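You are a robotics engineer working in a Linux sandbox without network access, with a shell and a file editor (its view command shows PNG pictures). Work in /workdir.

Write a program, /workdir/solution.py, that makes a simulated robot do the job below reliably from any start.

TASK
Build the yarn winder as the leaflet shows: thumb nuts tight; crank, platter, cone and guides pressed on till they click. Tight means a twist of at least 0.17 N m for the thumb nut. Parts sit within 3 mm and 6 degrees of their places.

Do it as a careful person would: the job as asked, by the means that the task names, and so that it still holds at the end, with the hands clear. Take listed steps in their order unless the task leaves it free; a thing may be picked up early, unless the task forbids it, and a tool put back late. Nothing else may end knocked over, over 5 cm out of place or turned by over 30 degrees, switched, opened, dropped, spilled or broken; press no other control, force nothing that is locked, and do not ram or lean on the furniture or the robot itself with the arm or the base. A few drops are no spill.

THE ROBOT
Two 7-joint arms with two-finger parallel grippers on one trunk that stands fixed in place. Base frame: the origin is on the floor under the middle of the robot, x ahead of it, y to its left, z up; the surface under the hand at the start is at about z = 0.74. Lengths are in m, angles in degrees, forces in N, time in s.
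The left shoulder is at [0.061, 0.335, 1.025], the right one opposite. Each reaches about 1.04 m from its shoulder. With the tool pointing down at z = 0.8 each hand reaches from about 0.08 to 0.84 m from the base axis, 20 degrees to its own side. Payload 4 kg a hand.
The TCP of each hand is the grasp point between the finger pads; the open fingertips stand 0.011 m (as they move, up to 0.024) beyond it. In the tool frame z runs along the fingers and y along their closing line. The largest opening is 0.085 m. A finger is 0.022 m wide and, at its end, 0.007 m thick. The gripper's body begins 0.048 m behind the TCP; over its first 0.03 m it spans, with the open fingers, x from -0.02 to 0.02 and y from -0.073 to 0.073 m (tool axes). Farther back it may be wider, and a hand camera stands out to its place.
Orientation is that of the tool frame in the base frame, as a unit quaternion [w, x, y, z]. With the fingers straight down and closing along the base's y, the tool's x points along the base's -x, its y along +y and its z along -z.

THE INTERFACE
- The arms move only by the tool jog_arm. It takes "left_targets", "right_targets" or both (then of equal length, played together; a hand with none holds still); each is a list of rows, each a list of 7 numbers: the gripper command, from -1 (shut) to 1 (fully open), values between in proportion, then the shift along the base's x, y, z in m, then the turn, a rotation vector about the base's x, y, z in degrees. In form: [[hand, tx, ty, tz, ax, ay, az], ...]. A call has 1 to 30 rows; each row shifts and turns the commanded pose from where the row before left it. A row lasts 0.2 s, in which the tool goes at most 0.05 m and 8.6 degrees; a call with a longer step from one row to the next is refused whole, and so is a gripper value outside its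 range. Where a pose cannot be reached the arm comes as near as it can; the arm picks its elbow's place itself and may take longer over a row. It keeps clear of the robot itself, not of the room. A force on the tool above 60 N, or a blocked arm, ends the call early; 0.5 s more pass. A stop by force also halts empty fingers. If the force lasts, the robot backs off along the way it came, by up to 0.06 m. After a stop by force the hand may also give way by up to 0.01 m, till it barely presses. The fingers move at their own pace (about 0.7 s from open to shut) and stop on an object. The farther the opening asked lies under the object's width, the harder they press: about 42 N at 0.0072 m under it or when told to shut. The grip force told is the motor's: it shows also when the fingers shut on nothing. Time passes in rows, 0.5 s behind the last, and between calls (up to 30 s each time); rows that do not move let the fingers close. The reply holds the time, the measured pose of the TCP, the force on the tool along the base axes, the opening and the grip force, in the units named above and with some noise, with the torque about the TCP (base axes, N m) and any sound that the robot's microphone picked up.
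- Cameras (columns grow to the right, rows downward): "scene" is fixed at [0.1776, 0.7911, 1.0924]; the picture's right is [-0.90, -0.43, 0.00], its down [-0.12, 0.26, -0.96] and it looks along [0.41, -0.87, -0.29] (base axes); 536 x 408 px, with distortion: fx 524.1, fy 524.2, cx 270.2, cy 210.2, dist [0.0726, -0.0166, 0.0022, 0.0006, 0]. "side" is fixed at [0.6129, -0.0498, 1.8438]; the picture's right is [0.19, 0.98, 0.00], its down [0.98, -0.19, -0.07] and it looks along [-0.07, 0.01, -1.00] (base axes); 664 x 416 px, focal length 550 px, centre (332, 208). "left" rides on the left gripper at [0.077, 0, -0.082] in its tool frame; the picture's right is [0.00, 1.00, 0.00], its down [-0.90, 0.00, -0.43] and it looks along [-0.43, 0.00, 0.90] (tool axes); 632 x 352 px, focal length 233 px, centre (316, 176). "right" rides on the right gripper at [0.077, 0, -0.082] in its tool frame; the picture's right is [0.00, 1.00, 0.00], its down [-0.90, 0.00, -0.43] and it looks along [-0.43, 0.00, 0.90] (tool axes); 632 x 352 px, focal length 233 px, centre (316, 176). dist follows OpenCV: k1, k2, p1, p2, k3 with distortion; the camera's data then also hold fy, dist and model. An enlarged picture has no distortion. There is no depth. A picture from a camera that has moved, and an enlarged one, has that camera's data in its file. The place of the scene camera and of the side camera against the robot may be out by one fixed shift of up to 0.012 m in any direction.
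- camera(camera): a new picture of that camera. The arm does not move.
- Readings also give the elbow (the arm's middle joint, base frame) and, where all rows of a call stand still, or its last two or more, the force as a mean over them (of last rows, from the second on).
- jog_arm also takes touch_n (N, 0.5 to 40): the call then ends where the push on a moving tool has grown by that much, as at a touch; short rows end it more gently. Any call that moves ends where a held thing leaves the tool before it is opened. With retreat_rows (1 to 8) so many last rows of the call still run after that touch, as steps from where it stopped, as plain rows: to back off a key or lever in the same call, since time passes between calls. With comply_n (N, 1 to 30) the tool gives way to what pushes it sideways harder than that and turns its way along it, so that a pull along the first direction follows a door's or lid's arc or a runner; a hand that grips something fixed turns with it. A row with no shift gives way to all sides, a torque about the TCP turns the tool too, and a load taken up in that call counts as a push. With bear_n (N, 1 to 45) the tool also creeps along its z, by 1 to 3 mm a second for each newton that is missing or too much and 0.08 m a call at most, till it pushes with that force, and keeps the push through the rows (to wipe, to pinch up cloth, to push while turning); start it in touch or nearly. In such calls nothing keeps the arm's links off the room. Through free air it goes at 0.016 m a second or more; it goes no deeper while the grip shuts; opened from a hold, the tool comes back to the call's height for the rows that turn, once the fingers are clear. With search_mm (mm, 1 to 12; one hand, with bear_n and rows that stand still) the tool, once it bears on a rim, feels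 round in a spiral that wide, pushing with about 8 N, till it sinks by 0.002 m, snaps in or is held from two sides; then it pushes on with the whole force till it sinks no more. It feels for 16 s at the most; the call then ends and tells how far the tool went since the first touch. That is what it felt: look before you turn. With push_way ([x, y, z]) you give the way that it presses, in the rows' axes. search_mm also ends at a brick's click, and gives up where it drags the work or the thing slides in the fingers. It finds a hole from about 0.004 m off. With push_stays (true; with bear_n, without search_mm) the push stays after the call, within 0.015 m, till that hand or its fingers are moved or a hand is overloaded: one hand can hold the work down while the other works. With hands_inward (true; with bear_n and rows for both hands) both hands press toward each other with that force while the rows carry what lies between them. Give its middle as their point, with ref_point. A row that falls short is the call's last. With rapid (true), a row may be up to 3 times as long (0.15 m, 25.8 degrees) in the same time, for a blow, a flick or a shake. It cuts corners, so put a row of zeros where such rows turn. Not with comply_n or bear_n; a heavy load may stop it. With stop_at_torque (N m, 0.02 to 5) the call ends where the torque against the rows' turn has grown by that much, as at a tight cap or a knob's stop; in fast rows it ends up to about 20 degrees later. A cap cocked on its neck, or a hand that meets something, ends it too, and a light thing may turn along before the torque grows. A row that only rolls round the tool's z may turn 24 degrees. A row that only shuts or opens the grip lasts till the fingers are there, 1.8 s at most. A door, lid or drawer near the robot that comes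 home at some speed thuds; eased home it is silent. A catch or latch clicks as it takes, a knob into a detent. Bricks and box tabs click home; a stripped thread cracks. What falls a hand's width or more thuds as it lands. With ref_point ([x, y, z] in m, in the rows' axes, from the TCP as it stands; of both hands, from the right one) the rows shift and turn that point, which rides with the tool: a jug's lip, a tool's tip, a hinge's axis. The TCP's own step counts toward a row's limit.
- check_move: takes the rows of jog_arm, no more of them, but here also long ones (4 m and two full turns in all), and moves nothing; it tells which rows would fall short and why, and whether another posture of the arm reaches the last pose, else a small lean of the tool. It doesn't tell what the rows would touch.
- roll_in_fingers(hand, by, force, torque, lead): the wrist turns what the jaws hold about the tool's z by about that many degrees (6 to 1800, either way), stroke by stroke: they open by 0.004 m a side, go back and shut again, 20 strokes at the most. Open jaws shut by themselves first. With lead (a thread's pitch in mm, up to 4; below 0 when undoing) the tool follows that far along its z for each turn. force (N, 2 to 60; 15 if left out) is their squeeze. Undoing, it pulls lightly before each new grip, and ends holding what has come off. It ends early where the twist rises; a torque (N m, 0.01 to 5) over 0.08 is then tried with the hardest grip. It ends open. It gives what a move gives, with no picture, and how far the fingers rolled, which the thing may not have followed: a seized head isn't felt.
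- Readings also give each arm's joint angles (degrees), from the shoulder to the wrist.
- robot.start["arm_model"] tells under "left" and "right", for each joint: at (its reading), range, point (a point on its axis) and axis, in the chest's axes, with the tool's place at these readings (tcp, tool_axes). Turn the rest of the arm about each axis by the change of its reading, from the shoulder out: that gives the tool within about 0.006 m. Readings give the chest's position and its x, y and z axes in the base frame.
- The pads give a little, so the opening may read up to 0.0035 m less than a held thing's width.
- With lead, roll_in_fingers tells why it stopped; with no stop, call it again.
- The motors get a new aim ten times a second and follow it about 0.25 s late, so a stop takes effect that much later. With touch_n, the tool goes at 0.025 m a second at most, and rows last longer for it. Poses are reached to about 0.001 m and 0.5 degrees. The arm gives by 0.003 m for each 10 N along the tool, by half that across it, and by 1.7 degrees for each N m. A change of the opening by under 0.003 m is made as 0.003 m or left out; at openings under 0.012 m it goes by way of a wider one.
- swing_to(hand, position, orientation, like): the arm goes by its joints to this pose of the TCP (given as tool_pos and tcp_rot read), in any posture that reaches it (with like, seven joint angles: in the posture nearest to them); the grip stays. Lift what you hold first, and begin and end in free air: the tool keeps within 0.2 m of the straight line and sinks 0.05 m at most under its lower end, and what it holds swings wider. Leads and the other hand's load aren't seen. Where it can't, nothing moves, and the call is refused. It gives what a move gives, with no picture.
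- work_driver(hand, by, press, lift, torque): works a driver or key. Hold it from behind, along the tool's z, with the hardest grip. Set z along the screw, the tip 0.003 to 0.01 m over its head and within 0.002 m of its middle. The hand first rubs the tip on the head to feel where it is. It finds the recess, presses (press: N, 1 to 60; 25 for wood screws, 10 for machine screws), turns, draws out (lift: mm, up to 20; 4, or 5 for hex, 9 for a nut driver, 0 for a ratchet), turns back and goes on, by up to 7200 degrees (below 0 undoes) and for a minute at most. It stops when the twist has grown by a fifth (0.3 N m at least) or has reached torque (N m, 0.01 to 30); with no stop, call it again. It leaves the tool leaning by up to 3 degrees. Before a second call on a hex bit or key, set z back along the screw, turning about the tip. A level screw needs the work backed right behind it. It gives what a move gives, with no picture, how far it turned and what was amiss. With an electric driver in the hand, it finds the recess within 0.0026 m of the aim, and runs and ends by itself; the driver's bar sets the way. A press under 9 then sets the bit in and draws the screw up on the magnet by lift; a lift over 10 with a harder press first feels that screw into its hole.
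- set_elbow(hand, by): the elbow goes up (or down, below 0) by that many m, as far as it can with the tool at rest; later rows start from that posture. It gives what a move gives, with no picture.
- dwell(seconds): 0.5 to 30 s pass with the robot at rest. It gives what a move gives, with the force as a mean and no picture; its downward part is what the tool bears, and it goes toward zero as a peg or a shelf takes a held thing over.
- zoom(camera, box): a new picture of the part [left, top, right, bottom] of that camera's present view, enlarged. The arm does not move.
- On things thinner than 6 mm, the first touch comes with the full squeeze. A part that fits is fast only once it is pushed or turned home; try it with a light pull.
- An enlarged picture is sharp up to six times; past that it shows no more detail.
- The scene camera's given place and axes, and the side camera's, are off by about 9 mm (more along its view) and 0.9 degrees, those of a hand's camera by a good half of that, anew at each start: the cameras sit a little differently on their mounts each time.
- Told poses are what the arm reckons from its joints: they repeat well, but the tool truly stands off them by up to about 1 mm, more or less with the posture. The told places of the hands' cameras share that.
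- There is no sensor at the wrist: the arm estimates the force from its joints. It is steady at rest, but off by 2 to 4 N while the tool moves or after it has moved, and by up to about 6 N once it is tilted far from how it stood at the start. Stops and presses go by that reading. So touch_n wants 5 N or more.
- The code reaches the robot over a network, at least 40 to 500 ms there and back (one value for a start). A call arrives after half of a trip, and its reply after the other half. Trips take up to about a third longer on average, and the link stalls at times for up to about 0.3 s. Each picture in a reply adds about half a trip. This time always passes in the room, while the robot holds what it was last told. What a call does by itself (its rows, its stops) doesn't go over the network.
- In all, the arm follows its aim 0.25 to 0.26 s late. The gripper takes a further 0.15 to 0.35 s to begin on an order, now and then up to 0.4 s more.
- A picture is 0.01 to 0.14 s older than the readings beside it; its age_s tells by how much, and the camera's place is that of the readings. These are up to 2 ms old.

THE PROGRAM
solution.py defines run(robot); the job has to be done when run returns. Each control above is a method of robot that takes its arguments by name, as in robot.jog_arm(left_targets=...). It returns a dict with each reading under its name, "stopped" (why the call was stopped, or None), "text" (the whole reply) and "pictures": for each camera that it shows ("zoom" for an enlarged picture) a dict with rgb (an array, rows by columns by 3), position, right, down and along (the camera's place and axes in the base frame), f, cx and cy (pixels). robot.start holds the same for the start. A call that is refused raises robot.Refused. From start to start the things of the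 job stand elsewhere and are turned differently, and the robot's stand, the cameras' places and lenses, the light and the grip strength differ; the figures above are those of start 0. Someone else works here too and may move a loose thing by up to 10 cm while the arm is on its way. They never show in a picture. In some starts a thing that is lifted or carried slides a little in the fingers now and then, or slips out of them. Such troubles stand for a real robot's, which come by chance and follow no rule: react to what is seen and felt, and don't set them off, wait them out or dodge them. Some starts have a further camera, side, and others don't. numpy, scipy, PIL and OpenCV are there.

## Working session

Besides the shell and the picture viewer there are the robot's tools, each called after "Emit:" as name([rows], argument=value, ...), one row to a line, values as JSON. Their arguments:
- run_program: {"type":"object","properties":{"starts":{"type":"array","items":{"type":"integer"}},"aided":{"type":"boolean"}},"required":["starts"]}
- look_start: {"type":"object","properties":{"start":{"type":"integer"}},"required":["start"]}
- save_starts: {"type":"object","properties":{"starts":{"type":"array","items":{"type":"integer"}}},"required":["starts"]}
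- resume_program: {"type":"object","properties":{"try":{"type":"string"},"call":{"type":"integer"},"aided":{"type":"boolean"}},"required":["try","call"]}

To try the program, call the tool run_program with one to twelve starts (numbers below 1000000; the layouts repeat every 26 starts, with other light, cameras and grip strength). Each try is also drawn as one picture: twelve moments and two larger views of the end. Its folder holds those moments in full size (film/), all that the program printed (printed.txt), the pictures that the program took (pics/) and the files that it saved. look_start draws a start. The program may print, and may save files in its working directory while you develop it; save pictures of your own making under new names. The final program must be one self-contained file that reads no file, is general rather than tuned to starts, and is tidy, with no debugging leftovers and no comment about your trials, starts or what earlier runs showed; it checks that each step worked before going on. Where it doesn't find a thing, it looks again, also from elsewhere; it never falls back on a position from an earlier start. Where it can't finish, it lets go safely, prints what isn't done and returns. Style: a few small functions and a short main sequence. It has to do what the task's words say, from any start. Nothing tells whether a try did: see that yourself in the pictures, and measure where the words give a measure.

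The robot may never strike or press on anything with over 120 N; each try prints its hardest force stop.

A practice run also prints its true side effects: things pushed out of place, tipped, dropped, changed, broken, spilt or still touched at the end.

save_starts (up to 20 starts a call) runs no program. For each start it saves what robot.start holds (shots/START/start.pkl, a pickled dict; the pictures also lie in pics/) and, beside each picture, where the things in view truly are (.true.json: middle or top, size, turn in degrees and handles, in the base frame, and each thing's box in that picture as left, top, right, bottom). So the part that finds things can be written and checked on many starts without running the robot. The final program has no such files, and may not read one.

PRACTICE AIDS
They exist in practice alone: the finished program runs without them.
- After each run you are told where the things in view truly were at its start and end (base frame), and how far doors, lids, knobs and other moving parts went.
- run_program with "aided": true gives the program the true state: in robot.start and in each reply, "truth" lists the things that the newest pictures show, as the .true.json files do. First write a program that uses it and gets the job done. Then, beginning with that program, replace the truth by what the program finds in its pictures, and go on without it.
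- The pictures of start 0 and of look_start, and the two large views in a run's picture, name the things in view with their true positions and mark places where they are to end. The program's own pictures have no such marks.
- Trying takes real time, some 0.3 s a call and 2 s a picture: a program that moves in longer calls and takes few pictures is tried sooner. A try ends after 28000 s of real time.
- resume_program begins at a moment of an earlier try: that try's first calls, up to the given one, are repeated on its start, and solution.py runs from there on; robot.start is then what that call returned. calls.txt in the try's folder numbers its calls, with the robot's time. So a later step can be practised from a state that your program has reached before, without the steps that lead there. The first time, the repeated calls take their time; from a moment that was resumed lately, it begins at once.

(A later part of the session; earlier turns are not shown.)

```bash
cd /workdir && cat src/10_geometry.py src/20_kit.py
```

```text
"""Builds the yarn winder in the order of its leaflet.

The hand cameras are calibrated on the winder's base. Each part is then found by its colour, located by
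fitting its outline, picked up, measured again in the fingers and set on its seat. A part that lies badly
is first stood up on a free spot. Poses are 4 x 4 matrices in m; the kit's drawings are in mm.
"""
from contextlib import suppress
from dataclasses import dataclass, field, replace
from functools import cache
from itertools import product

import cv2
import numpy as np
from numpy.linalg import inv, norm
from scipy.optimize import least_squares
from scipy.spatial import ConvexHull
from scipy.spatial.transform import Rotation

MM = 0.001
UP = np.array([0.0, 0.0, 1.0])


class Failure(Exception):
    """The job can't be finished."""


class Setback(Failure):
    """A step did not work out; it can be tried again."""


# ---------------------------------------------------------------- geometry

def frame(shift=(0, 0, 0), turn=(0, 0, 0)):
    """The pose with this origin and this rotation vector (degrees)."""
    pose = np.eye(4)
    pose[:3, :3] = cv2.Rodrigues(np.radians(turn))[0]
    pose[:3, 3] = shift
    return pose


def spin(degrees):
    return frame(turn=(0, 0, degrees))


def pitch(degrees):
    return frame(turn=(0, degrees, 0))


def nudged(pose, shift=(0, 0, 0), turn=(0, 0, 0)):
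    """The pose shifted, and turned about its own origin, in the axes that it is given in."""
    return frame(pose[:3, 3] + shift, turn) @ frame(-pose[:3, 3]) @ pose


def turn_between(start, end):
    return Rotation.from_matrix(end[:3, :3] @ start[:3, :3].T).as_rotvec(degrees=True)


def tilt(pose):
    return np.degrees(np.arccos(np.clip(pose[2, 2], -1, 1)))


def heading(vector):
    return np.degrees(np.arctan2(vector[1], vector[0]))


def wrapped(angle, period=360):
    return (angle + period / 2) % period - period / 2


def apply(pose, points):
    return np.asarray(points) @ pose[:3, :3].T + pose[:3, 3]


def lathe(*profile, x=0, y=0):
    """The corners of a convex body of revolution, from (radius, height) pairs in mm."""
    angles = np.linspace(0, 2 * np.pi, 36, endpoint=False)
    return MM * np.array([(x + r * np.cos(a), y + r * np.sin(a), z) for r, z in profile for a in angles])


def block(xs, ys, zs):
    return MM * np.array(list(product(xs, ys, zs)), float)


def slab(half_outline, zs):
    """The corners of a prism that is symmetric in y, from the (x, y) points of one half in mm."""
    return MM * np.array([(x, side * y, z) for x, y in half_outline for side in (-1, 1) for z in zs], float)


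class Hull:
    """A convex obstacle."""

    def __init__(self, corners):
        self.corners, self.low, self.high = corners, corners.min(0), corners.max(0)
        self.faces = np.unique(ConvexHull(corners).equations.round(5), axis=0)

    def distance(self, points):
        return (points @ self.faces[:, :3].T + self.faces[:, 3]).max(1)


def clearance(points, hulls, enough=0.04):
    """About the least distance from the points to the hulls, up to enough; below 0 inside one."""
    least, low, high = enough, points.min(0), points.max(0)
    for hull in hulls:
        if max((hull.low - high).max(), (low - hull.high).max()) < least:
            near = points[np.maximum(hull.low - points, points - hull.high).max(1) < least]
            least = hull.distance(near).min(initial=least)
    return least


def skin(solid, spacing):
    """Points spread over the surface of a convex solid."""
    points = []
    for corners in solid[ConvexHull(solid).simplices]:
        n = int(np.ptp(corners, axis=0).max() / spacing * 1.5) + 1
        points += [np.array([i, j, n - i - j]) @ corners / n for i in range(n + 1) for j in range(n + 1 - i)]
    points = np.array(points)
    kept = np.unique(np.round(points / spacing), axis=0, return_index=True)[1]
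    return np.vstack([points[kept], solid[::1 + len(solid) // 20]])

# ---------------------------------------------------------------- the kit

# Colours as ranges of hue (degrees), saturation and value, after white balance on the board.
BOARD_RGB = np.array([100.0, 110.0, 116.0])
RED = (-14, 14, 0.40, 1, 15, 999)
BLUE = (207, 232, 0.42, 1, 15, 999)
YELLOW = (41, 62, 0.52, 1, 30, 999)
BRASS = (37, 56, 0.52, 1, 25, 999)
GLINT = (46, 70, 0.25, 1, 190, 999)
PINK = (-42, -14, 0.35, 1, 25, 999)
CREAM = (10, 80, 0, 0.24, 125, 999)
WHITE = (0, 360, 0, 0.075, 190, 999)
STEEL = (0, 360, 0, 0.075, 105, 999)
CHARCOAL = (0, 360, 0, 0.10, 0, 95)
BLACK = (0, 360, 0, 0.30, 0, 48)
BEECH = (20, 33, 0.46, 1, 50, 999)


@dataclass
class Grip:
    """Where a part is pinched: along an upright line between two heights (mm, in the part's axes)."""
    width: float
    heights: tuple
    at: tuple = (0, 0)
    spins: tuple = (90,)  # directions in which the hand may stand; a round part needs only one
    lean: int = 180  # how far the hand may lean from the line


@dataclass
class Side:
    """The edges that show inside a part's outline, from above or from below."""
    faces: list = ()  # flat faces, each in convex pieces
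    holes: list = ()


@dataclass(eq=False)
class Part:
    """A part's drawing and seat, and where it was last seen."""
    name: str
    colours: list
    body: list  # convex solids
    grips: list = ()
    seat: np.ndarray = None  # its final pose, from the middle of the base's top
    lead_in: float = 0  # how far above its seat it meets its pin or hole
    stands: list = ()  # the ways in which it lies steadily, the likeliest first
    leans: list = ()  # the other ways in which it can come to lie, unless any will do
    detail: list = None  # a finer drawing than the body, where there is one
    top: Side = field(default_factory=Side)
    bottom: Side = field(default_factory=Side)
    flanks: list = field(default_factory=list)  # solids against which the outline is not to be trusted
    paint: list = None  # pairs of colours and solids, unless it is of one colour all over; it is spotted by the first
    twin: np.ndarray = None  # a turn after which it looks much the same
    teeth: int = 0
    round: bool = True
    fastening: str = None  # "thread" or "snap"
    play: float = 2.5 * MM  # how far above its seat it may stop before it is fastened
    pose: np.ndarray = None
    misses: list = field(default_factory=list)  # its pose and the tool's, each time that the fingers failed to take it
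    fast: bool = False
    done: bool = False

    def __post_init__(self):
        self.detail = self.detail or self.body
        self.corners = np.vstack(self.body)
        self.middle = (self.corners.min(0) + self.corners.max(0)) / 2
        self.radius = norm(self.corners - self.middle, axis=1).max()
        self.skin = np.vstack([skin(solid, 8 * MM) for solid in self.body])
        self.patches = [(colours, np.vstack([skin(solid, 5 * MM) for solid in solids]))
                        for colours, solids in self.paint or [(self.colours, self.body)]]
        self.marks = self.patches[0][1]
        self.pale = bool({CREAM, STEEL} & {*self.colours})  # it does not stand out from the base


def tipped(*angles):
    return [pitch(angle) for angle in angles]


def rolled(*angles):
    return [frame(turn=(side * angle, 0, 0)) for angle in angles for side in (-1, 1)]


def place(x, y, z, angle=0):
    return frame(MM * np.array([x, y, z]), angle * UP)


def gear(name, colour, teeth, y, stands, shaft=True):
    """A gear of module 3 with a hub and, on two of them, a shaft."""
    r = 1.5 * teeth
    tooth = slab([(r - 3.5, 2.5), (r, 1.87), (r + 2.68, 0.67)], (0, 10))
    boss = [lathe((10.5, 0), (10.5, 19.5), (10.1, 19.9))] + [lathe((6.95, 0), (6.95, 48.9), (5.9, 50))] * shaft
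    wheel = [lathe((r - 3.28, 0), (r - 3.28, 10))] + [apply(spin(360 * k / teeth), tooth) for k in range(teeth)]
    upper, lower = ([solid[np.isclose(solid[:, 2], z * MM)] for solid in wheel] for z in (10, 0))
    grips = [Grip(14, (21, 49)) if shaft else Grip(21, (11, 19.5)), Grip(2 * r + 5, (0, 10))]
    return Part(name, [colour], [lathe((r + 2.3, 0), (r + 2.3, 10))] + boss, grips, place(0, y, 2), 18 * MM, stands,
                detail=wheel + boss, twin=place(0, 0, 10) @ pitch(180), teeth=teeth,
                top=Side([upper]) if shaft else Side([upper, [lathe((10.3, 19.9))]], [lathe((3.25, 19.9))]),
                bottom=Side([lower], [lathe((3.25, 0))]))


def gear_plate():
    holes = [lathe((r, 6), y=y) for y, r in ((-96, 3.8), (-42, 7.8), (55, 7.8), (96, 3.8))]
    grips = [Grip(40, (0, 6), (0, y), (90, 270)) for y in (0, -20, 20)]
    body = [block((-20, 20), (-110, 110), (0, 6))]
    return Part("gear plate", [STEEL], body, grips, place(0, -18, 22), 30 * MM,
                tipped(0), rolled(10, 20) + tipped(-25, 25, -50, 50), twin=spin(180),
                detail=[block((-20, 20), (-110, 110), (5.8, 6))], top=Side(holes=holes), flanks=body, round=False)


def thumb_nut(name, y):
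    return Part(name, [BRASS, GLINT], [lathe((12.2, 4), (12.2, 14)), lathe((7, 0), (7, 4))], [Grip(24.5, (4, 14))],
                place(0, y, 28), 14 * MM, tipped(0, 90), twin=place(0, 0, 18) @ pitch(180),
                top=Side([[lathe((12, 14))]], [lathe((3.3, 14))]),
                bottom=Side([[lathe((12, 4))], [lathe((7, 0))]], [lathe((3.3, 0))]), fastening="thread", play=8.5 * MM)


def crank():
    hub = lathe((11.9, 0), (11.9, 12.2))
    arm = slab([(-11.9, 7.4), (-6, 12.3), (49, 8.4), (52.8, 7.4), (55.1, 3.3)], (12.2, 18.7))
    knob = lathe((4.3, 18.7), (9.7, 35.4), (9.15, 47.7), (7.1, 49.8), x=45.4)
    grips = [Grip(67, (12, 18.5), (21.6, 0), (90, 270)), Grip(24, (2, 18), spins=(0, 180)),
             Grip(19.2, (33, 48), (45.4, 0), range(0, 360, 30)), Grip(24, (1, 10), spins=(90, 270))]
    return Part("crank", [CHARCOAL, BLACK, BEECH], [hub, arm, knob], grips, place(0, -60, 40, -90), 12 * MM,
                rolled(90), paint=[([CHARCOAL, BLACK], [hub, arm]), ([BEECH], [knob])],
                round=False, fastening="snap", play=5 * MM)


def platter():
    body = [lathe((30.3, 14), (30.3, 19), (29.3, 20)), lathe((9, 20), (9, 36), (8, 38)), lathe((12, 0), (12, 14))]
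    grips = [Grip(18, (21, 36)), Grip(60.5, (14, 20)), Grip(24, (1, 13))]
    return Part("platter", [CREAM, WHITE], body, grips, place(0, 37, 40), 12 * MM, tipped(0, 141),
                twin=place(0, 0, 34) @ pitch(180), top=Side([[lathe((29.6, 19.8))], [lathe((8, 38))]]),
                bottom=Side([[lathe((29.2, 14))], [lathe((11.3, 0))]], [lathe((7.3, 0))]), fastening="snap", play=5 * MM)


def winding_cone():
    body = [lathe((19.1, 0), (19.1, 18.5)), lathe((18.5, 18.5), (13.3, 81.2)),
            lathe((13.3, 81.2), (15.6, 86), (14.8, 87.8), (13.6, 90.1))]
    return Part("winding cone", [PINK], body, [Grip(32, (52, 87)), Grip(36, (20, 50))], place(0, 37, 60), 18 * MM,
                tipped(92, 0), fastening="snap", play=5 * MM)


def yarn_guide(name, x):
    head = [lathe((4.95, 97), (8, 102.5), (8, 105.7), (7.4, 106.8)), lathe((5.9, 86.2), (8, 89.2), (8, 92.1), (4.95, 97))]
    grips = [Grip(16, (88, 105), lean=50), Grip(8, (45, 80))]
    return Part(name, [CREAM, STEEL], head + [lathe((4, 0), (4, 86.2))], grips, place(x, 122, -12), 12 * MM,
                tipped(87.5, 0), paint=[([CREAM, STEEL], head)], fastening="snap", play=5 * MM)


def kit():
    """The parts in the order of the leaflet."""
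    return [gear("idler gear", YELLOW, 14, -2.5, tipped(0, 90), shaft=False),
            gear("small gear", RED, 12, 37, tipped(0, 108)),
            gear("large gear", BLUE, 24, -60, tipped(0, 129)),
            gear_plate(), thumb_nut("left thumb nut", 78), thumb_nut("right thumb nut", -114),
            crank(), platter(), winding_cone(), yarn_guide("far yarn guide", 36), yarn_guide("near yarn guide", -36)]


BASE = Part("base", [CREAM, WHITE], [block((-59.8, 59.8), (-139.8, 139.8), (-1, -0.8))], round=False,
            top=Side(holes=[lathe((4.6, -0.5), x=x, y=122) for x in (-36, 36)]), flanks=[block((-60, 60), (-140, 140), (-16, -1))])

# What stands round the base, from the middle of its top.
TABLE_Z, BOARD_Z = -26 * MM, -16 * MM
LETTERING = block((-54, -41), (-55, 35), (0,))
BOARD = block((-115, 185), (-430, 430), (-60, -16))
LEAFLET = MM * np.array([(x, y, z) for x, z in ((184, -26), (372, 242), (400, 242), (400, -26)) for y in (-220, 220)])
PRINT = MM * np.array([(x, y, z) for x, z in ((228, 25), (385, 242)) for y in (-300, 300)])  # where its pictures may be
FIXTURES = [Hull(solid) for solid in (
    BOARD,
    block((-700, 400), (-900, 900), (-90, -26)),  # table
    block((-60, 60), (-140, 140), (-20, 0)),  # base
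    block((-115, 55), (-605, -505), (-30, -4)),  # tray
    block((-37, -13), (-362, -354), (-20, -4)),  # the crank's rest
    *[block((110, 160), (y - 7, y + 7), (-20, -4)) for y in (-81, 65)],  # the plate's rests
    *[lathe((12, -20), (12, 0), x=95, y=y) for y in (-375, 375)],  # the guides' holders
    *[lathe((4, -5), (4, 20), y=y) for y in (-60, -2.5, 37)],  # pins
    *[lathe((r, -5), (r, z), y=y) for y in (-114, 78) for r, z in ((7, 22), (3, 42))],  # studs
)]
```

```bash
cd /workdir && cat src/30_vision.py src/40_hand.py src/50_calib.py
```

```text
# ---------------------------------------------------------------- seeing

class View:
    """A picture from a hand's camera, placed and balanced with what is known of that camera."""

    def __init__(self, picture, hand, opening, masked=True):
        self.picture, self.hand, self.opening = picture, hand, opening
        self.told = inv(hand.bench) @ camera_pose(picture)
        self.pose = self.told @ hand.mount
        self.tool = self.told @ inv(hand.camera)
        self.f, self.centre = picture["f"], np.array([picture["cx"], picture["cy"]]) - 0.5
        self.size = np.array(picture["rgb"].shape[1::-1])
        self.rgb = self.cleaned(picture["rgb"])
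        self.hsv = cv2.cvtColor(self.rgb, cv2.COLOR_RGB2HSV)
        self.fingers = self.silhouette(fingers(opening) * masked, self.tool)
        self.fingers = cv2.dilate(self.fingers, np.ones((int(self.f / 100) * 2 + 1,) * 2))
        self.masks, self.explained = {}, np.zeros_like(self.fingers)

    def cleaned(self, raw):
        """The picture in balanced colours, with highlights mended and the base's lettering painted over."""
        rgb = raw * self.hand.gain.astype(np.float32)
        rgb = cv2.GaussianBlur(np.where(raw > 248, rgb.max(2, keepdims=True), rgb), (0, 0), 0.7)
        letters = self.silhouette([LETTERING], np.eye(4)) & (rgb.min(2) > 0.7 * rgb.max(2))
        brush = np.ones((min(int(0.007 * self.scale(LETTERING.mean(0))), 30) * 2 + 1,) * 2)
        return np.where(letters[..., None], cv2.morphologyEx(rgb, cv2.MORPH_CLOSE, brush), rgb)

    def renewed(self, masked=True):
        return View(self.picture, self.hand, self.opening, masked)

    def project(self, points):
        local = apply(inv(self.pose), points)
        return self.f * local[..., :2] / np.maximum(local[..., 2:], 0.01) + self.centre

    def at_height(self, pixel, z):
        ray = self.pose[:3, :3] @ np.append((pixel - self.centre) / self.f, 1)
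        return self.pose[:3, 3] + ray * (z - self.pose[2, 3]) / ray[2]

    def scale(self, point):
        """Pixels a metre at this point."""
        return self.f / max(apply(inv(self.pose), point)[2], 0.01)

    def shows(self, pixels):
        """Which pixels are inside the picture and not behind the fingers."""
        inside = ((pixels > 3) & (pixels < self.size - 4)).all(-1)
        return inside & (read(self.fingers, pixels) == 0)

    def polygon(self, points):
        """The outline of a convex solid, in sixteenths of a pixel."""
        return cv2.convexHull(np.round(16 * np.clip(self.project(points), -1e4, 1e4)).astype(np.int32))

    def silhouette(self, solids, pose):
        image = np.zeros(self.size[::-1], np.uint8)
        for solid in solids:
            cv2.fillConvexPoly(image, self.polygon(apply(pose, solid)), 1, shift=4)
        return image

    def explain(self, areas, solids):
        """Start afresh for the next part: mark these areas and the edges of these solids as not its own."""
        self.masks, self.explained = {}, self.silhouette(areas, np.eye(4))
        for solid in solids:
            cv2.polylines(self.explained, [self.polygon(solid)], True, 1, max(int(2 * MM * self.scale(solid[0])), 2), shift=4)

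    def mask(self, *colours):
        if colours not in self.masks:
            h, s, v = cv2.split(self.hsv)
            found = [((h - h0) % 360 <= h1 - h0) & (s >= s0) & (s <= s1) & (v >= v0) & (v <= v1)
                     for h0, h1, s0, s1, v0, v1 in colours]
            self.masks[colours] = (np.any(found, 0) & (self.fingers == 0)).astype(np.float32)
        return self.masks[colours]


def camera_pose(picture):
    axes = np.column_stack([picture[axis] for axis in ("right", "down", "along")])
    return frame(picture["position"], Rotation.from_matrix(axes).as_rotvec(degrees=True))


def read(image, pixels):
    columns, rows = np.moveaxis(np.round(np.clip(pixels, 0, np.array(image.shape[1::-1]) - 1)).astype(int), -1, 0)
    return image[rows, columns]


def rim(view, solid):
    """Points round a convex solid's silhouette, and the outward normals there in the picture."""
    pixels = view.project(solid)
    first = cv2.convexHull(pixels.astype(np.float32), returnPoints=False)[:, 0]
    second = np.roll(first, -1)
    sides = pixels[second] - pixels[first]
    lengths = norm(sides, axis=1) + 1e-9
    ends = np.cumsum(lengths)
    along = np.linspace(0, ends[-1], int(np.clip(ends[-1] / 3, 8, 300)), endpoint=False)
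    k = np.searchsorted(ends, along, side="right")
    share = ((ends[k] - along) / lengths[k])[:, None]
    return share * solid[first[k]] + (1 - share) * solid[second[k]], sides[k, ::-1] * (1, -1) / lengths[k, None]


def contour(view, pose, solids, others):
    """The points of the solids' common outline that the others don't cover, with their normals."""
    points, normals = map(np.vstack, zip(*[rim(view, apply(pose, solid)) for solid in solids]))
    outer = read(view.silhouette(solids + others, pose), view.project(points) + 1.6 * normals) == 0
    return points[outer], normals[outer]


def behind_base(view, points):
    eye, heights = view.pose[:3, 3], points[:, 2:]
    level = points + (eye - points) * heights / np.minimum(heights - eye[2], -MM)  # where the sight lines pass its top
    return (points[:, 2] < -3 * MM) & (np.abs(level[:, :2]) < BASE.corners.max(0)[:2] + MM).all(1)


def outline(view, part, pose, fine=True):
    """The visible points of a part's outline, faces and holes, with normals that point out of its material."""
    found = [contour(view, pose, part.detail if fine else part.body, part.flanks)]
    sight = apply(inv(pose), view.pose[:3, 3]) - part.middle
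    if fine and abs(sight[2]) > 0.45 * norm(sight):
        side, sign = (part.top, 1) if sight[2] > 0 else (part.bottom, -1)
        for face in side.faces:
            nearer = [solid for solid in part.body if (sign * (solid - face[0][0]))[:, 2].max() > MM]
            found.append(contour(view, pose, face, nearer))
        found += 2 * [(points, -normals) for points, normals in (rim(view, apply(pose, hole)) for hole in side.holes)]
    points, normals = map(np.vstack, zip(*found))
    shown = view.shows(view.project(points)) & ~(behind_base(view, points) & (fine and part is not BASE))
    return points[shown], normals[shown]


def edges(view, part, points, normals, reach):
    """The pixel within reach (m) of each outline point where the part's edge is, and how clear that edge is."""
    reach = max(reach * view.scale(points.mean(0)), 1.5)
    step = max(reach / 10, 0.5)
    n, pad = int(reach / step), 4
    offsets = step * np.arange(-n - pad, n + pad + 1)
    pixels = view.project(points)
    x, y = np.float32(pixels[:, None] + normals[:, None] * offsets[:, None]).transpose(2, 0, 1)
    colour, own = (cv2.remap(image, x, y, cv2.INTER_LINEAR, borderMode=cv2.BORDER_REPLICATE)
                   for image in (view.rgb, view.mask(*part.colours)))
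    change = norm(np.gradient(colour, axis=1), axis=2) * 2
    span = np.arange(pad, pad + 2 * n + 1)
    ending = np.mean([own[:, span - k] - own[:, span + k] for k in range(1, pad + 1)], 0)
    clarity = change[:, span] / (change[:, span] + 25) * (0.3 + np.clip(ending, -0.2, 0.7))
    best = np.argmax(clarity * np.exp(-0.5 * (offsets[span] / reach) ** 2), 1)
    index = np.arange(len(best))
    before, peak, after = (change[index, span[best] + k] for k in (-1, 0, 1))
    shift = offsets[span[best]] + step * np.clip(0.5 * (after - before) / np.maximum(2 * peak - before - after, 1e-3), -1, 1)
    found = pixels + normals * shift[:, None]
    return found, np.minimum(clarity[index, best] / 0.25, 1) * view.shows(found)


def refine(part, pose, views, reaches=(3, 2, 1.5, 1, 1), slack=(20, 30), fine=True):
    """Move a pose till the part's outline lies on the edges in the views. Slack is its doubt in mm and degrees."""
    guess, middle = pose, frame(part.middle)
    doubt = np.concatenate([np.broadcast_to(slack[0], 3) * MM, np.radians(np.broadcast_to(slack[1], 3))])
    for reach in MM * np.array(reaches):
        centred = pose @ middle
        rows = [np.diag(1 / doubt)]
        wanted = [np.concatenate([(guess @ middle - centred)[:3, 3], np.radians(turn_between(pose, guess))]) / doubt]
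        for view in views:
            points, normals = outline(view, part, pose, fine)
            if len(points) < 8:
                continue
            found, weights = edges(view, part, points, normals, reach)
            pixels, scale = view.project(points), view.scale(centred[:3, 3])
            miss = ((found - pixels) * normals).sum(1)
            slope = np.column_stack([normals, -((pixels - view.centre) * normals).sum(1) / view.f]) @ view.pose[:3, :3].T
            slope *= view.f / apply(inv(view.pose), points)[:, 2:]
            weights = np.sqrt(weights / (1 + (miss / max(reach * scale / 3, 0.6)) ** 2)) / 2
            rows.append(np.hstack([slope, np.cross(points - centred[:3, 3], slope)]) * weights[:, None])
            wanted.append(miss * weights)
        change = np.linalg.lstsq(np.vstack(rows), np.concatenate(wanted), rcond=None)[0]
        pose = nudged(centred, change[:3], np.degrees(change[3:])) @ inv(middle)
    return pose


def agreement(part, pose, views):
    """The share of the part's visible outline that the views bear out; 0 if they hardly show it."""
    hits, total = [], 0
    for view in views:
        points, normals = outline(view, part, pose)
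        if len(points) >= 8:
            found, weights = edges(view, part, points, normals, 1.5 * MM)
            near = norm(found - view.project(points), axis=1) < max(0.6 * MM * view.scale(points.mean(0)), 1.1)
            hits.extend((np.minimum(2 * weights, 1) * near)[read(view.explained, found) == 0])
            total += len(points)
    return np.sum(hits) / max(len(hits), 0.7 * total, 30)
# ---------------------------------------------------------------- the arms

DOWN = pitch(180)
FULL_OPENING = 85
BASE_GUESS = (0.6, 0, 0.766)  # where the first look goes: ahead on the table
UPPER_ARM, FOREARM, WRIST_TO_TCP = 0.4208, 0.3143, 0.309


def fingertip(opening):
    """How far the fingertips stand beyond the TCP (mm); they swing back as they open."""
    return np.sqrt(57 ** 2 - (opening / 2 - 5.5) ** 2) - 33


def fingers(opening):
    """The pads and links of both fingers, in the tool's axes."""
    y, z = opening / 2, fingertip(opening)
    pad = [(y, z), (y + 7, z), (y + 13, z - 8), (y + 14, z - 38), (y, z - 38)]
    link = [(y, z - 37), (y + 29, z - 44), (y + 35, z - 56), (65 + y / 5, -80), (min(y, 14), -80), (min(y, 18), -58)]
    return [MM * np.array([(x, side * y, z) for x in (-width, width) for y, z in shape])
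            for width, shape in ((11, pad), (15, link)) for side in (-1, 1)]


@cache
def hand_skin(opening):
    """Points on the fingers, the palm, the cameras and the wrist."""
    body = [block((-20, 20), (-35, 35), (-100, -48)), block((-53, 0), (-20, 20), (-120, -78)),
            block((50, 97), (-14, 14), (-115, -80)), block((0, 75), (-46, 46), (-165, -135))]
    wrist = lathe((39, -95), (47, -350))
    solids = zip(fingers(opening) + body + [wrist], [5, 5] + [10] * 6 + [20])
    return np.vstack([skin(solid, spacing * MM) for solid, spacing in solids])


class Hand:
    """One arm with its gripper and camera. Its poses are in the bench's axes, which calibration puts on the base."""

    def __init__(self, robot, name):
        self.robot, self.name, self.reading = robot, name, robot.start
        self.side = 1 if name == "left" else -1
        self.signs = np.array([-self.side, 1, self.side, 1, self.side, 1, self.side])
        self.bench = frame(BASE_GUESS)
        self.wide = robot.start["pictures"][name]
        self.camera = inv(self.bench @ self.pose) @ camera_pose(self.wide)
        self.mount, self.gain = np.eye(4), np.ones(3)  # what calibration adds to the camera's told data
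        self.grip, self.aim = 1.0, self.bench @ self.pose  # what the hand was last told, in the robot's axes
        self.load, self.hold = None, None  # the part in the fingers, and how it is held
        self.clicked = False

    def __getitem__(self, key):
        return self.reading[f"{self.name}_{key}"]

    @property
    def pose(self):
        turn = Rotation.from_quat(np.roll(self["tcp_rot"], -1)).as_rotvec(degrees=True)
        return inv(self.bench) @ frame(self["tool_pos"], turn)

    @property
    def opening(self):
        return self["opening"] / MM

    @property
    def holding(self):
        return self.load is not None and self.opening > 0.4 * self.hold.width

    @property
    def shoulder(self):
        return inv(self.bench) @ frame((0.06, 0.33 * self.side, 1.025))

    def call(self, control, **arguments):
        """Work one of the robot's controls. Returns why it ended early, if it did."""
        try:
            self.reading = getattr(self.robot, control)(**arguments)
        except self.robot.Refused as refusal:
            raise Setback(f"{control} was refused: {refusal}") from None
        self.clicked |= any(sound in str(self.reading.get("heard")) for sound in ("snap", "click"))
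        stopped = self.reading["stopped"] or ("out of reach" if "out of reach" in self.reading["text"] else None)
        if stopped or control == "roll_in_fingers":
            self.aim = self.bench @ self.pose
        return stopped

    def posture(self, poses):
        """The joint angles for a pose, or for a stack of them, with the elbow straight up."""
        poses = inv(self.shoulder) @ poses
        x, y, z = (poses[..., :3, 3] - WRIST_TO_TCP * poses[..., :3, 2]).T
        bend = np.arccos(np.clip((x * x + y * y + z * z - UPPER_ARM ** 2 - FOREARM ** 2) / (2 * UPPER_ARM * FOREARM), -1, 1))
        lift = np.arctan2(np.hypot(x, y), z) - np.arctan2(FOREARM * np.sin(bend), UPPER_ARM + FOREARM * np.cos(bend))
        undone = Rotation.from_euler("YZ", -np.array([lift + bend, np.arctan2(y, x)]).T).as_matrix()
        across, closing, along = (undone @ poses[..., :3, :3]).T
        wrist = np.arctan2(along[1], along[0]), np.arccos(np.clip(along[2], -1, 1)), np.arctan2(-closing[2], across[2])
        return np.degrees([np.arctan2(y, x), lift, 0 * x, bend, *wrist]).T

    def pose_at(self, angles):
        a = angles
        elbow = self.shoulder @ spin(a[0]) @ pitch(a[1]) @ frame(UPPER_ARM * UP, a[2] * UP) @ pitch(a[3])
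        return elbow @ frame(FOREARM * UP, a[4] * UP) @ pitch(a[5]) @ frame(WRIST_TO_TCP * UP, (a[6] + 180) * UP)

    def strain(self, poses):
        """0 for an easy pose; more across the middle, toward the joints' limits and a straight wrist; infinite beyond."""
        angles = self.posture(poses).T
        inward, (bend, twist, flex, roll) = -self.side * angles[0], np.abs(angles[3:])
        excess = np.array([(45 - bend) / 29, (bend - 120) / 20, (twist - 70) / 70, (35 - flex) / 25, (flex - 97) / 15,
                           (roll - 125) / 35, (inward - 55) / 17, (-self.side * poses[..., 1, 3] - 0.08) / 0.2])
        return np.where(excess.max(0) > 1, np.inf, np.sum(np.maximum(excess, 0) ** 2, 0) + (roll / 400) ** 2)

    def lifted(self, pose, level):
        """The pose raised to this level, and drawn toward the shoulder as far as the arm's reach needs."""
        rise, inward = max(level - pose[2, 3], 0) * UP, (self.shoulder - pose)[:3, 3] * (1, 1, 0)
        poses = np.array([nudged(pose, rise + share * inward) for share in np.arange(0, 0.3, 0.015)])
        _, _, _, bend, _, flex, _ = self.posture(poses).T
        return poses[np.argmax((bend > 14) & (flex < 114))]

    def swing(self, start, end):
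        """Go from one posture to another through free air: by the joints or, if that is refused, in small steps."""
        aim = self.bench @ self.pose_at(end)
        orientation = np.roll(Rotation.from_matrix(aim[:3, :3]).as_quat(), 1)
        try:
            stopped = self.call("swing_to", hand=self.name, position=aim[:3, 3].tolist(), orientation=orientation.tolist(),
                                like=(end * self.signs).tolist())
        except Setback:
            stopped = self.jog(*map(self.pose_at, np.linspace(start, end, 7)[1:]), stride=0.02)
        if stopped:
            raise Setback(f"the {self.name} arm was stopped: {stopped}")
        self.aim = aim

    def jog(self, *path, stride=0.03, pause=0, **options):
        """Move along straight lines through the poses. Returns why the arm stopped early, if it did."""
        rows, aims = [], [self.aim] + [self.bench @ pose for pose in path]
        for start, end in zip(aims, aims[1:]):
            shift, turn = (end - start)[:3, 3], turn_between(start, end)
            count = int(max(norm(shift) / stride, norm(turn) / 8)) + 1
            rows += [[self.grip, *(shift / count).tolist(), *(turn / count).tolist()]] * count
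        rows += [[self.grip] + [0.0] * 6] * pause
        for k in range(0, len(rows), 30):
            if stopped := self.call("jog_arm", **{f"{self.name}_targets": rows[k:k + 30]}, **options):
                return stopped
        self.aim = aims[-1]

    def move(self, *path, **options):
        """A jog that is to meet nothing."""
        if stopped := self.jog(*path, **options):
            raise Setback(f"the {self.name} arm was stopped: {stopped}")

    def open_to(self, opening):
        self.grip = float(np.clip(2 * opening / FULL_OPENING - 1, -1, 1))
        self.jog(pause=2)

    def view(self, point=None, radius=None):
        """A picture; with a point, enlarged so that it shows that radius round it."""
        if point is None:
            return View(self.robot.camera(camera=self.name)["pictures"][self.name], self, self.opening)
        size = np.array(self.wide["rgb"].shape[1::-1])
        x, y, z = apply(inv(self.pose @ self.camera @ self.mount), point)
        centre = self.wide["f"] * np.array([x, y]) / z + (self.wide["cx"], self.wide["cy"])
        half = size / 2 * np.clip(2 * self.wide["f"] * radius * norm([x, y, z]) / z ** 2 / size[1], 0.2, 1)
        corner = np.clip(centre - half, 0, size - 2 * half)
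        box = np.round([*corner, *(corner + 2 * half)]).astype(int).tolist()
        return View(self.robot.zoom(camera=self.name, box=box)["pictures"]["zoom"], self, self.opening)

    def aimed(self, point, distance, roll, lean):
        """The pose from which the camera sees a point clear of the fingers. Lean is away from the shoulder."""
        pose = spin(heading(point - self.shoulder[:3, 3])) @ pitch(-lean) @ spin(roll) @ DOWN
        return frame(point - apply(pose @ self.camera, distance * np.array([0, -0.17, 0.985]))) @ pose
# ---------------------------------------------------------------- calibration

PADS = Part("pads", [BLACK], [block((-9.6, 9.6), (42.45 * side, 50.7 * side), (-27, 10.27)) for side in (-1, 1)],
            flanks=[block((-6, 12), (44 * side, 60 * side), (-40, 2)) for side in (-1, 1)])


def spot_base(view):
    """The base's pose from a bright oblong with a dark surround in a plan of the picture, or None."""
    cell, size = 4 * MM, 260
    plan_pose = frame(view.at_height(view.centre, 0)) @ frame(cell * np.array([-size / 2, -size / 2, 0]))
    cells = np.dstack([*np.indices((size, size)), np.zeros((size, size))])
    plan = read(view.rgb.min(2), view.project(apply(plan_pose, cell * cells))).astype(np.float32)
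    across = cell * (cells[:80, :80] - (39.5, 39.5, 0))
    found = []
    for angle in range(-90, 90, 3):
        beyond = (np.abs(apply(spin(-angle), across))[..., :2] - (0.06, 0.14)).max(2)
        inner, border = beyond < 0, (beyond >= 0) & (beyond < 0.015)
        contrast = cv2.filter2D(plan, -1, np.float32(inner / inner.sum() - border / border.sum()))
        i, j = np.unravel_index(contrast.argmax(), contrast.shape)
        found.append((contrast.max(), angle, plan_pose @ frame(cell * np.array([i - 0.5, j - 0.5, 0])) @ spin(angle)))
    pose = max(found, key=lambda item: item[:2])[2]
    balance(view.hand, [view], pose)
    view = view.renewed()
    pose = refine(BASE, pose, [view], (8, 6, 4, 3, 2, 2))
    holes = np.array([hole.mean(0) for hole in BASE.top.holes])
    pose = min(pose, pose @ spin(180), key=lambda p: read(view.rgb, view.project(apply(p, holes))).sum())
    return frame(pose[:3, 3]) @ spin(heading(pose[:, 0])) if agreement(BASE, pose, [view]) > 0.6 else None


def balance(hand, views, base_pose=np.eye(4)):
    """Set a camera's white balance by the board beside the base."""
    grid = np.array(list(product(np.linspace(-0.1, 0.1, 21), np.linspace(0.16, 0.3, 8), [BOARD_Z])))
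    points = apply(base_pose, np.vstack([grid, grid * (1, -1, 1)]))
    colours = np.vstack([read(v.picture["rgb"], v.project(points))[v.shows(v.project(points))] for v in views])
    if len(colours) > 20:
        hand.gain = BOARD_RGB / np.maximum(np.median(colours, 0), 1)


def spot_pads(hand, views):
    """Shift a camera's place till the drawn pads cover the dark shapes that stay the same in all its views."""
    view = views[0].renewed(masked=False)
    brightest = cv2.GaussianBlur(np.max([v.hsv[..., 2] for v in views], 0), (0, 0), 1.5)
    points, normals = outline(view, PADS, view.tool)
    shifts = MM * np.array(list(product(np.arange(-12, 12.1, 1.5), repeat=3)))
    pixels = view.project(points - (shifts @ view.pose[:3, :3].T)[:, None])
    contrast = np.log(read(brightest, pixels + 2 * normals) / (read(brightest, pixels - 2 * normals) + 1) + 0.1)
    hand.mount = hand.mount @ frame(shifts[contrast.sum(1).argmax()])


def calibrate(hand, views):
    """Find how the camera sits on its mount, and where the bench is, from the open fingers and the base in several views."""
    balance(hand, views)
    spot_pads(hand, views)
    for reach in (5, 3, 2, 1.5, 1):
        seen = []
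        for view in views:
            bare, view = view.renewed(masked=False), view.renewed()
            own = refine(BASE, np.eye(4), [view], (14, 10, 6, 3), (10, 2)) if reach > 3 else np.eye(4)
            for picture, part, pose in ((view, BASE, own), (bare, PADS, view.tool)):
                points, normals = outline(picture, part, pose)
                if len(points) >= 8:
                    found = edges(picture, part, points, normals, reach * MM * (0.6 if part is PADS else 1))
                    seen.append((view, part, apply(inv(pose), points), normals, *found))

        def changes(x):
            return frame(x[:3] * MM, x[3:6]), frame(x[6:9] * MM, x[9] * UP)

        def misses(x):
            mount, bench = changes(x)
            rows = [0.02 * x]
            for view, part, points, normals, found, weights in seen:
                view.pose = view.told @ hand.mount @ mount
                pixels = view.project(apply(view.tool if part is PADS else bench, points))
                rows.append(((pixels - found) * normals).sum(1) * weights)
            return np.concatenate(rows)

        mount, bench = changes(least_squares(misses, np.zeros(10), loss="soft_l1", f_scale=0.3).x)
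        hand.mount, hand.bench = hand.mount @ mount, hand.bench @ bench
    return [view.renewed() for view in views]
```

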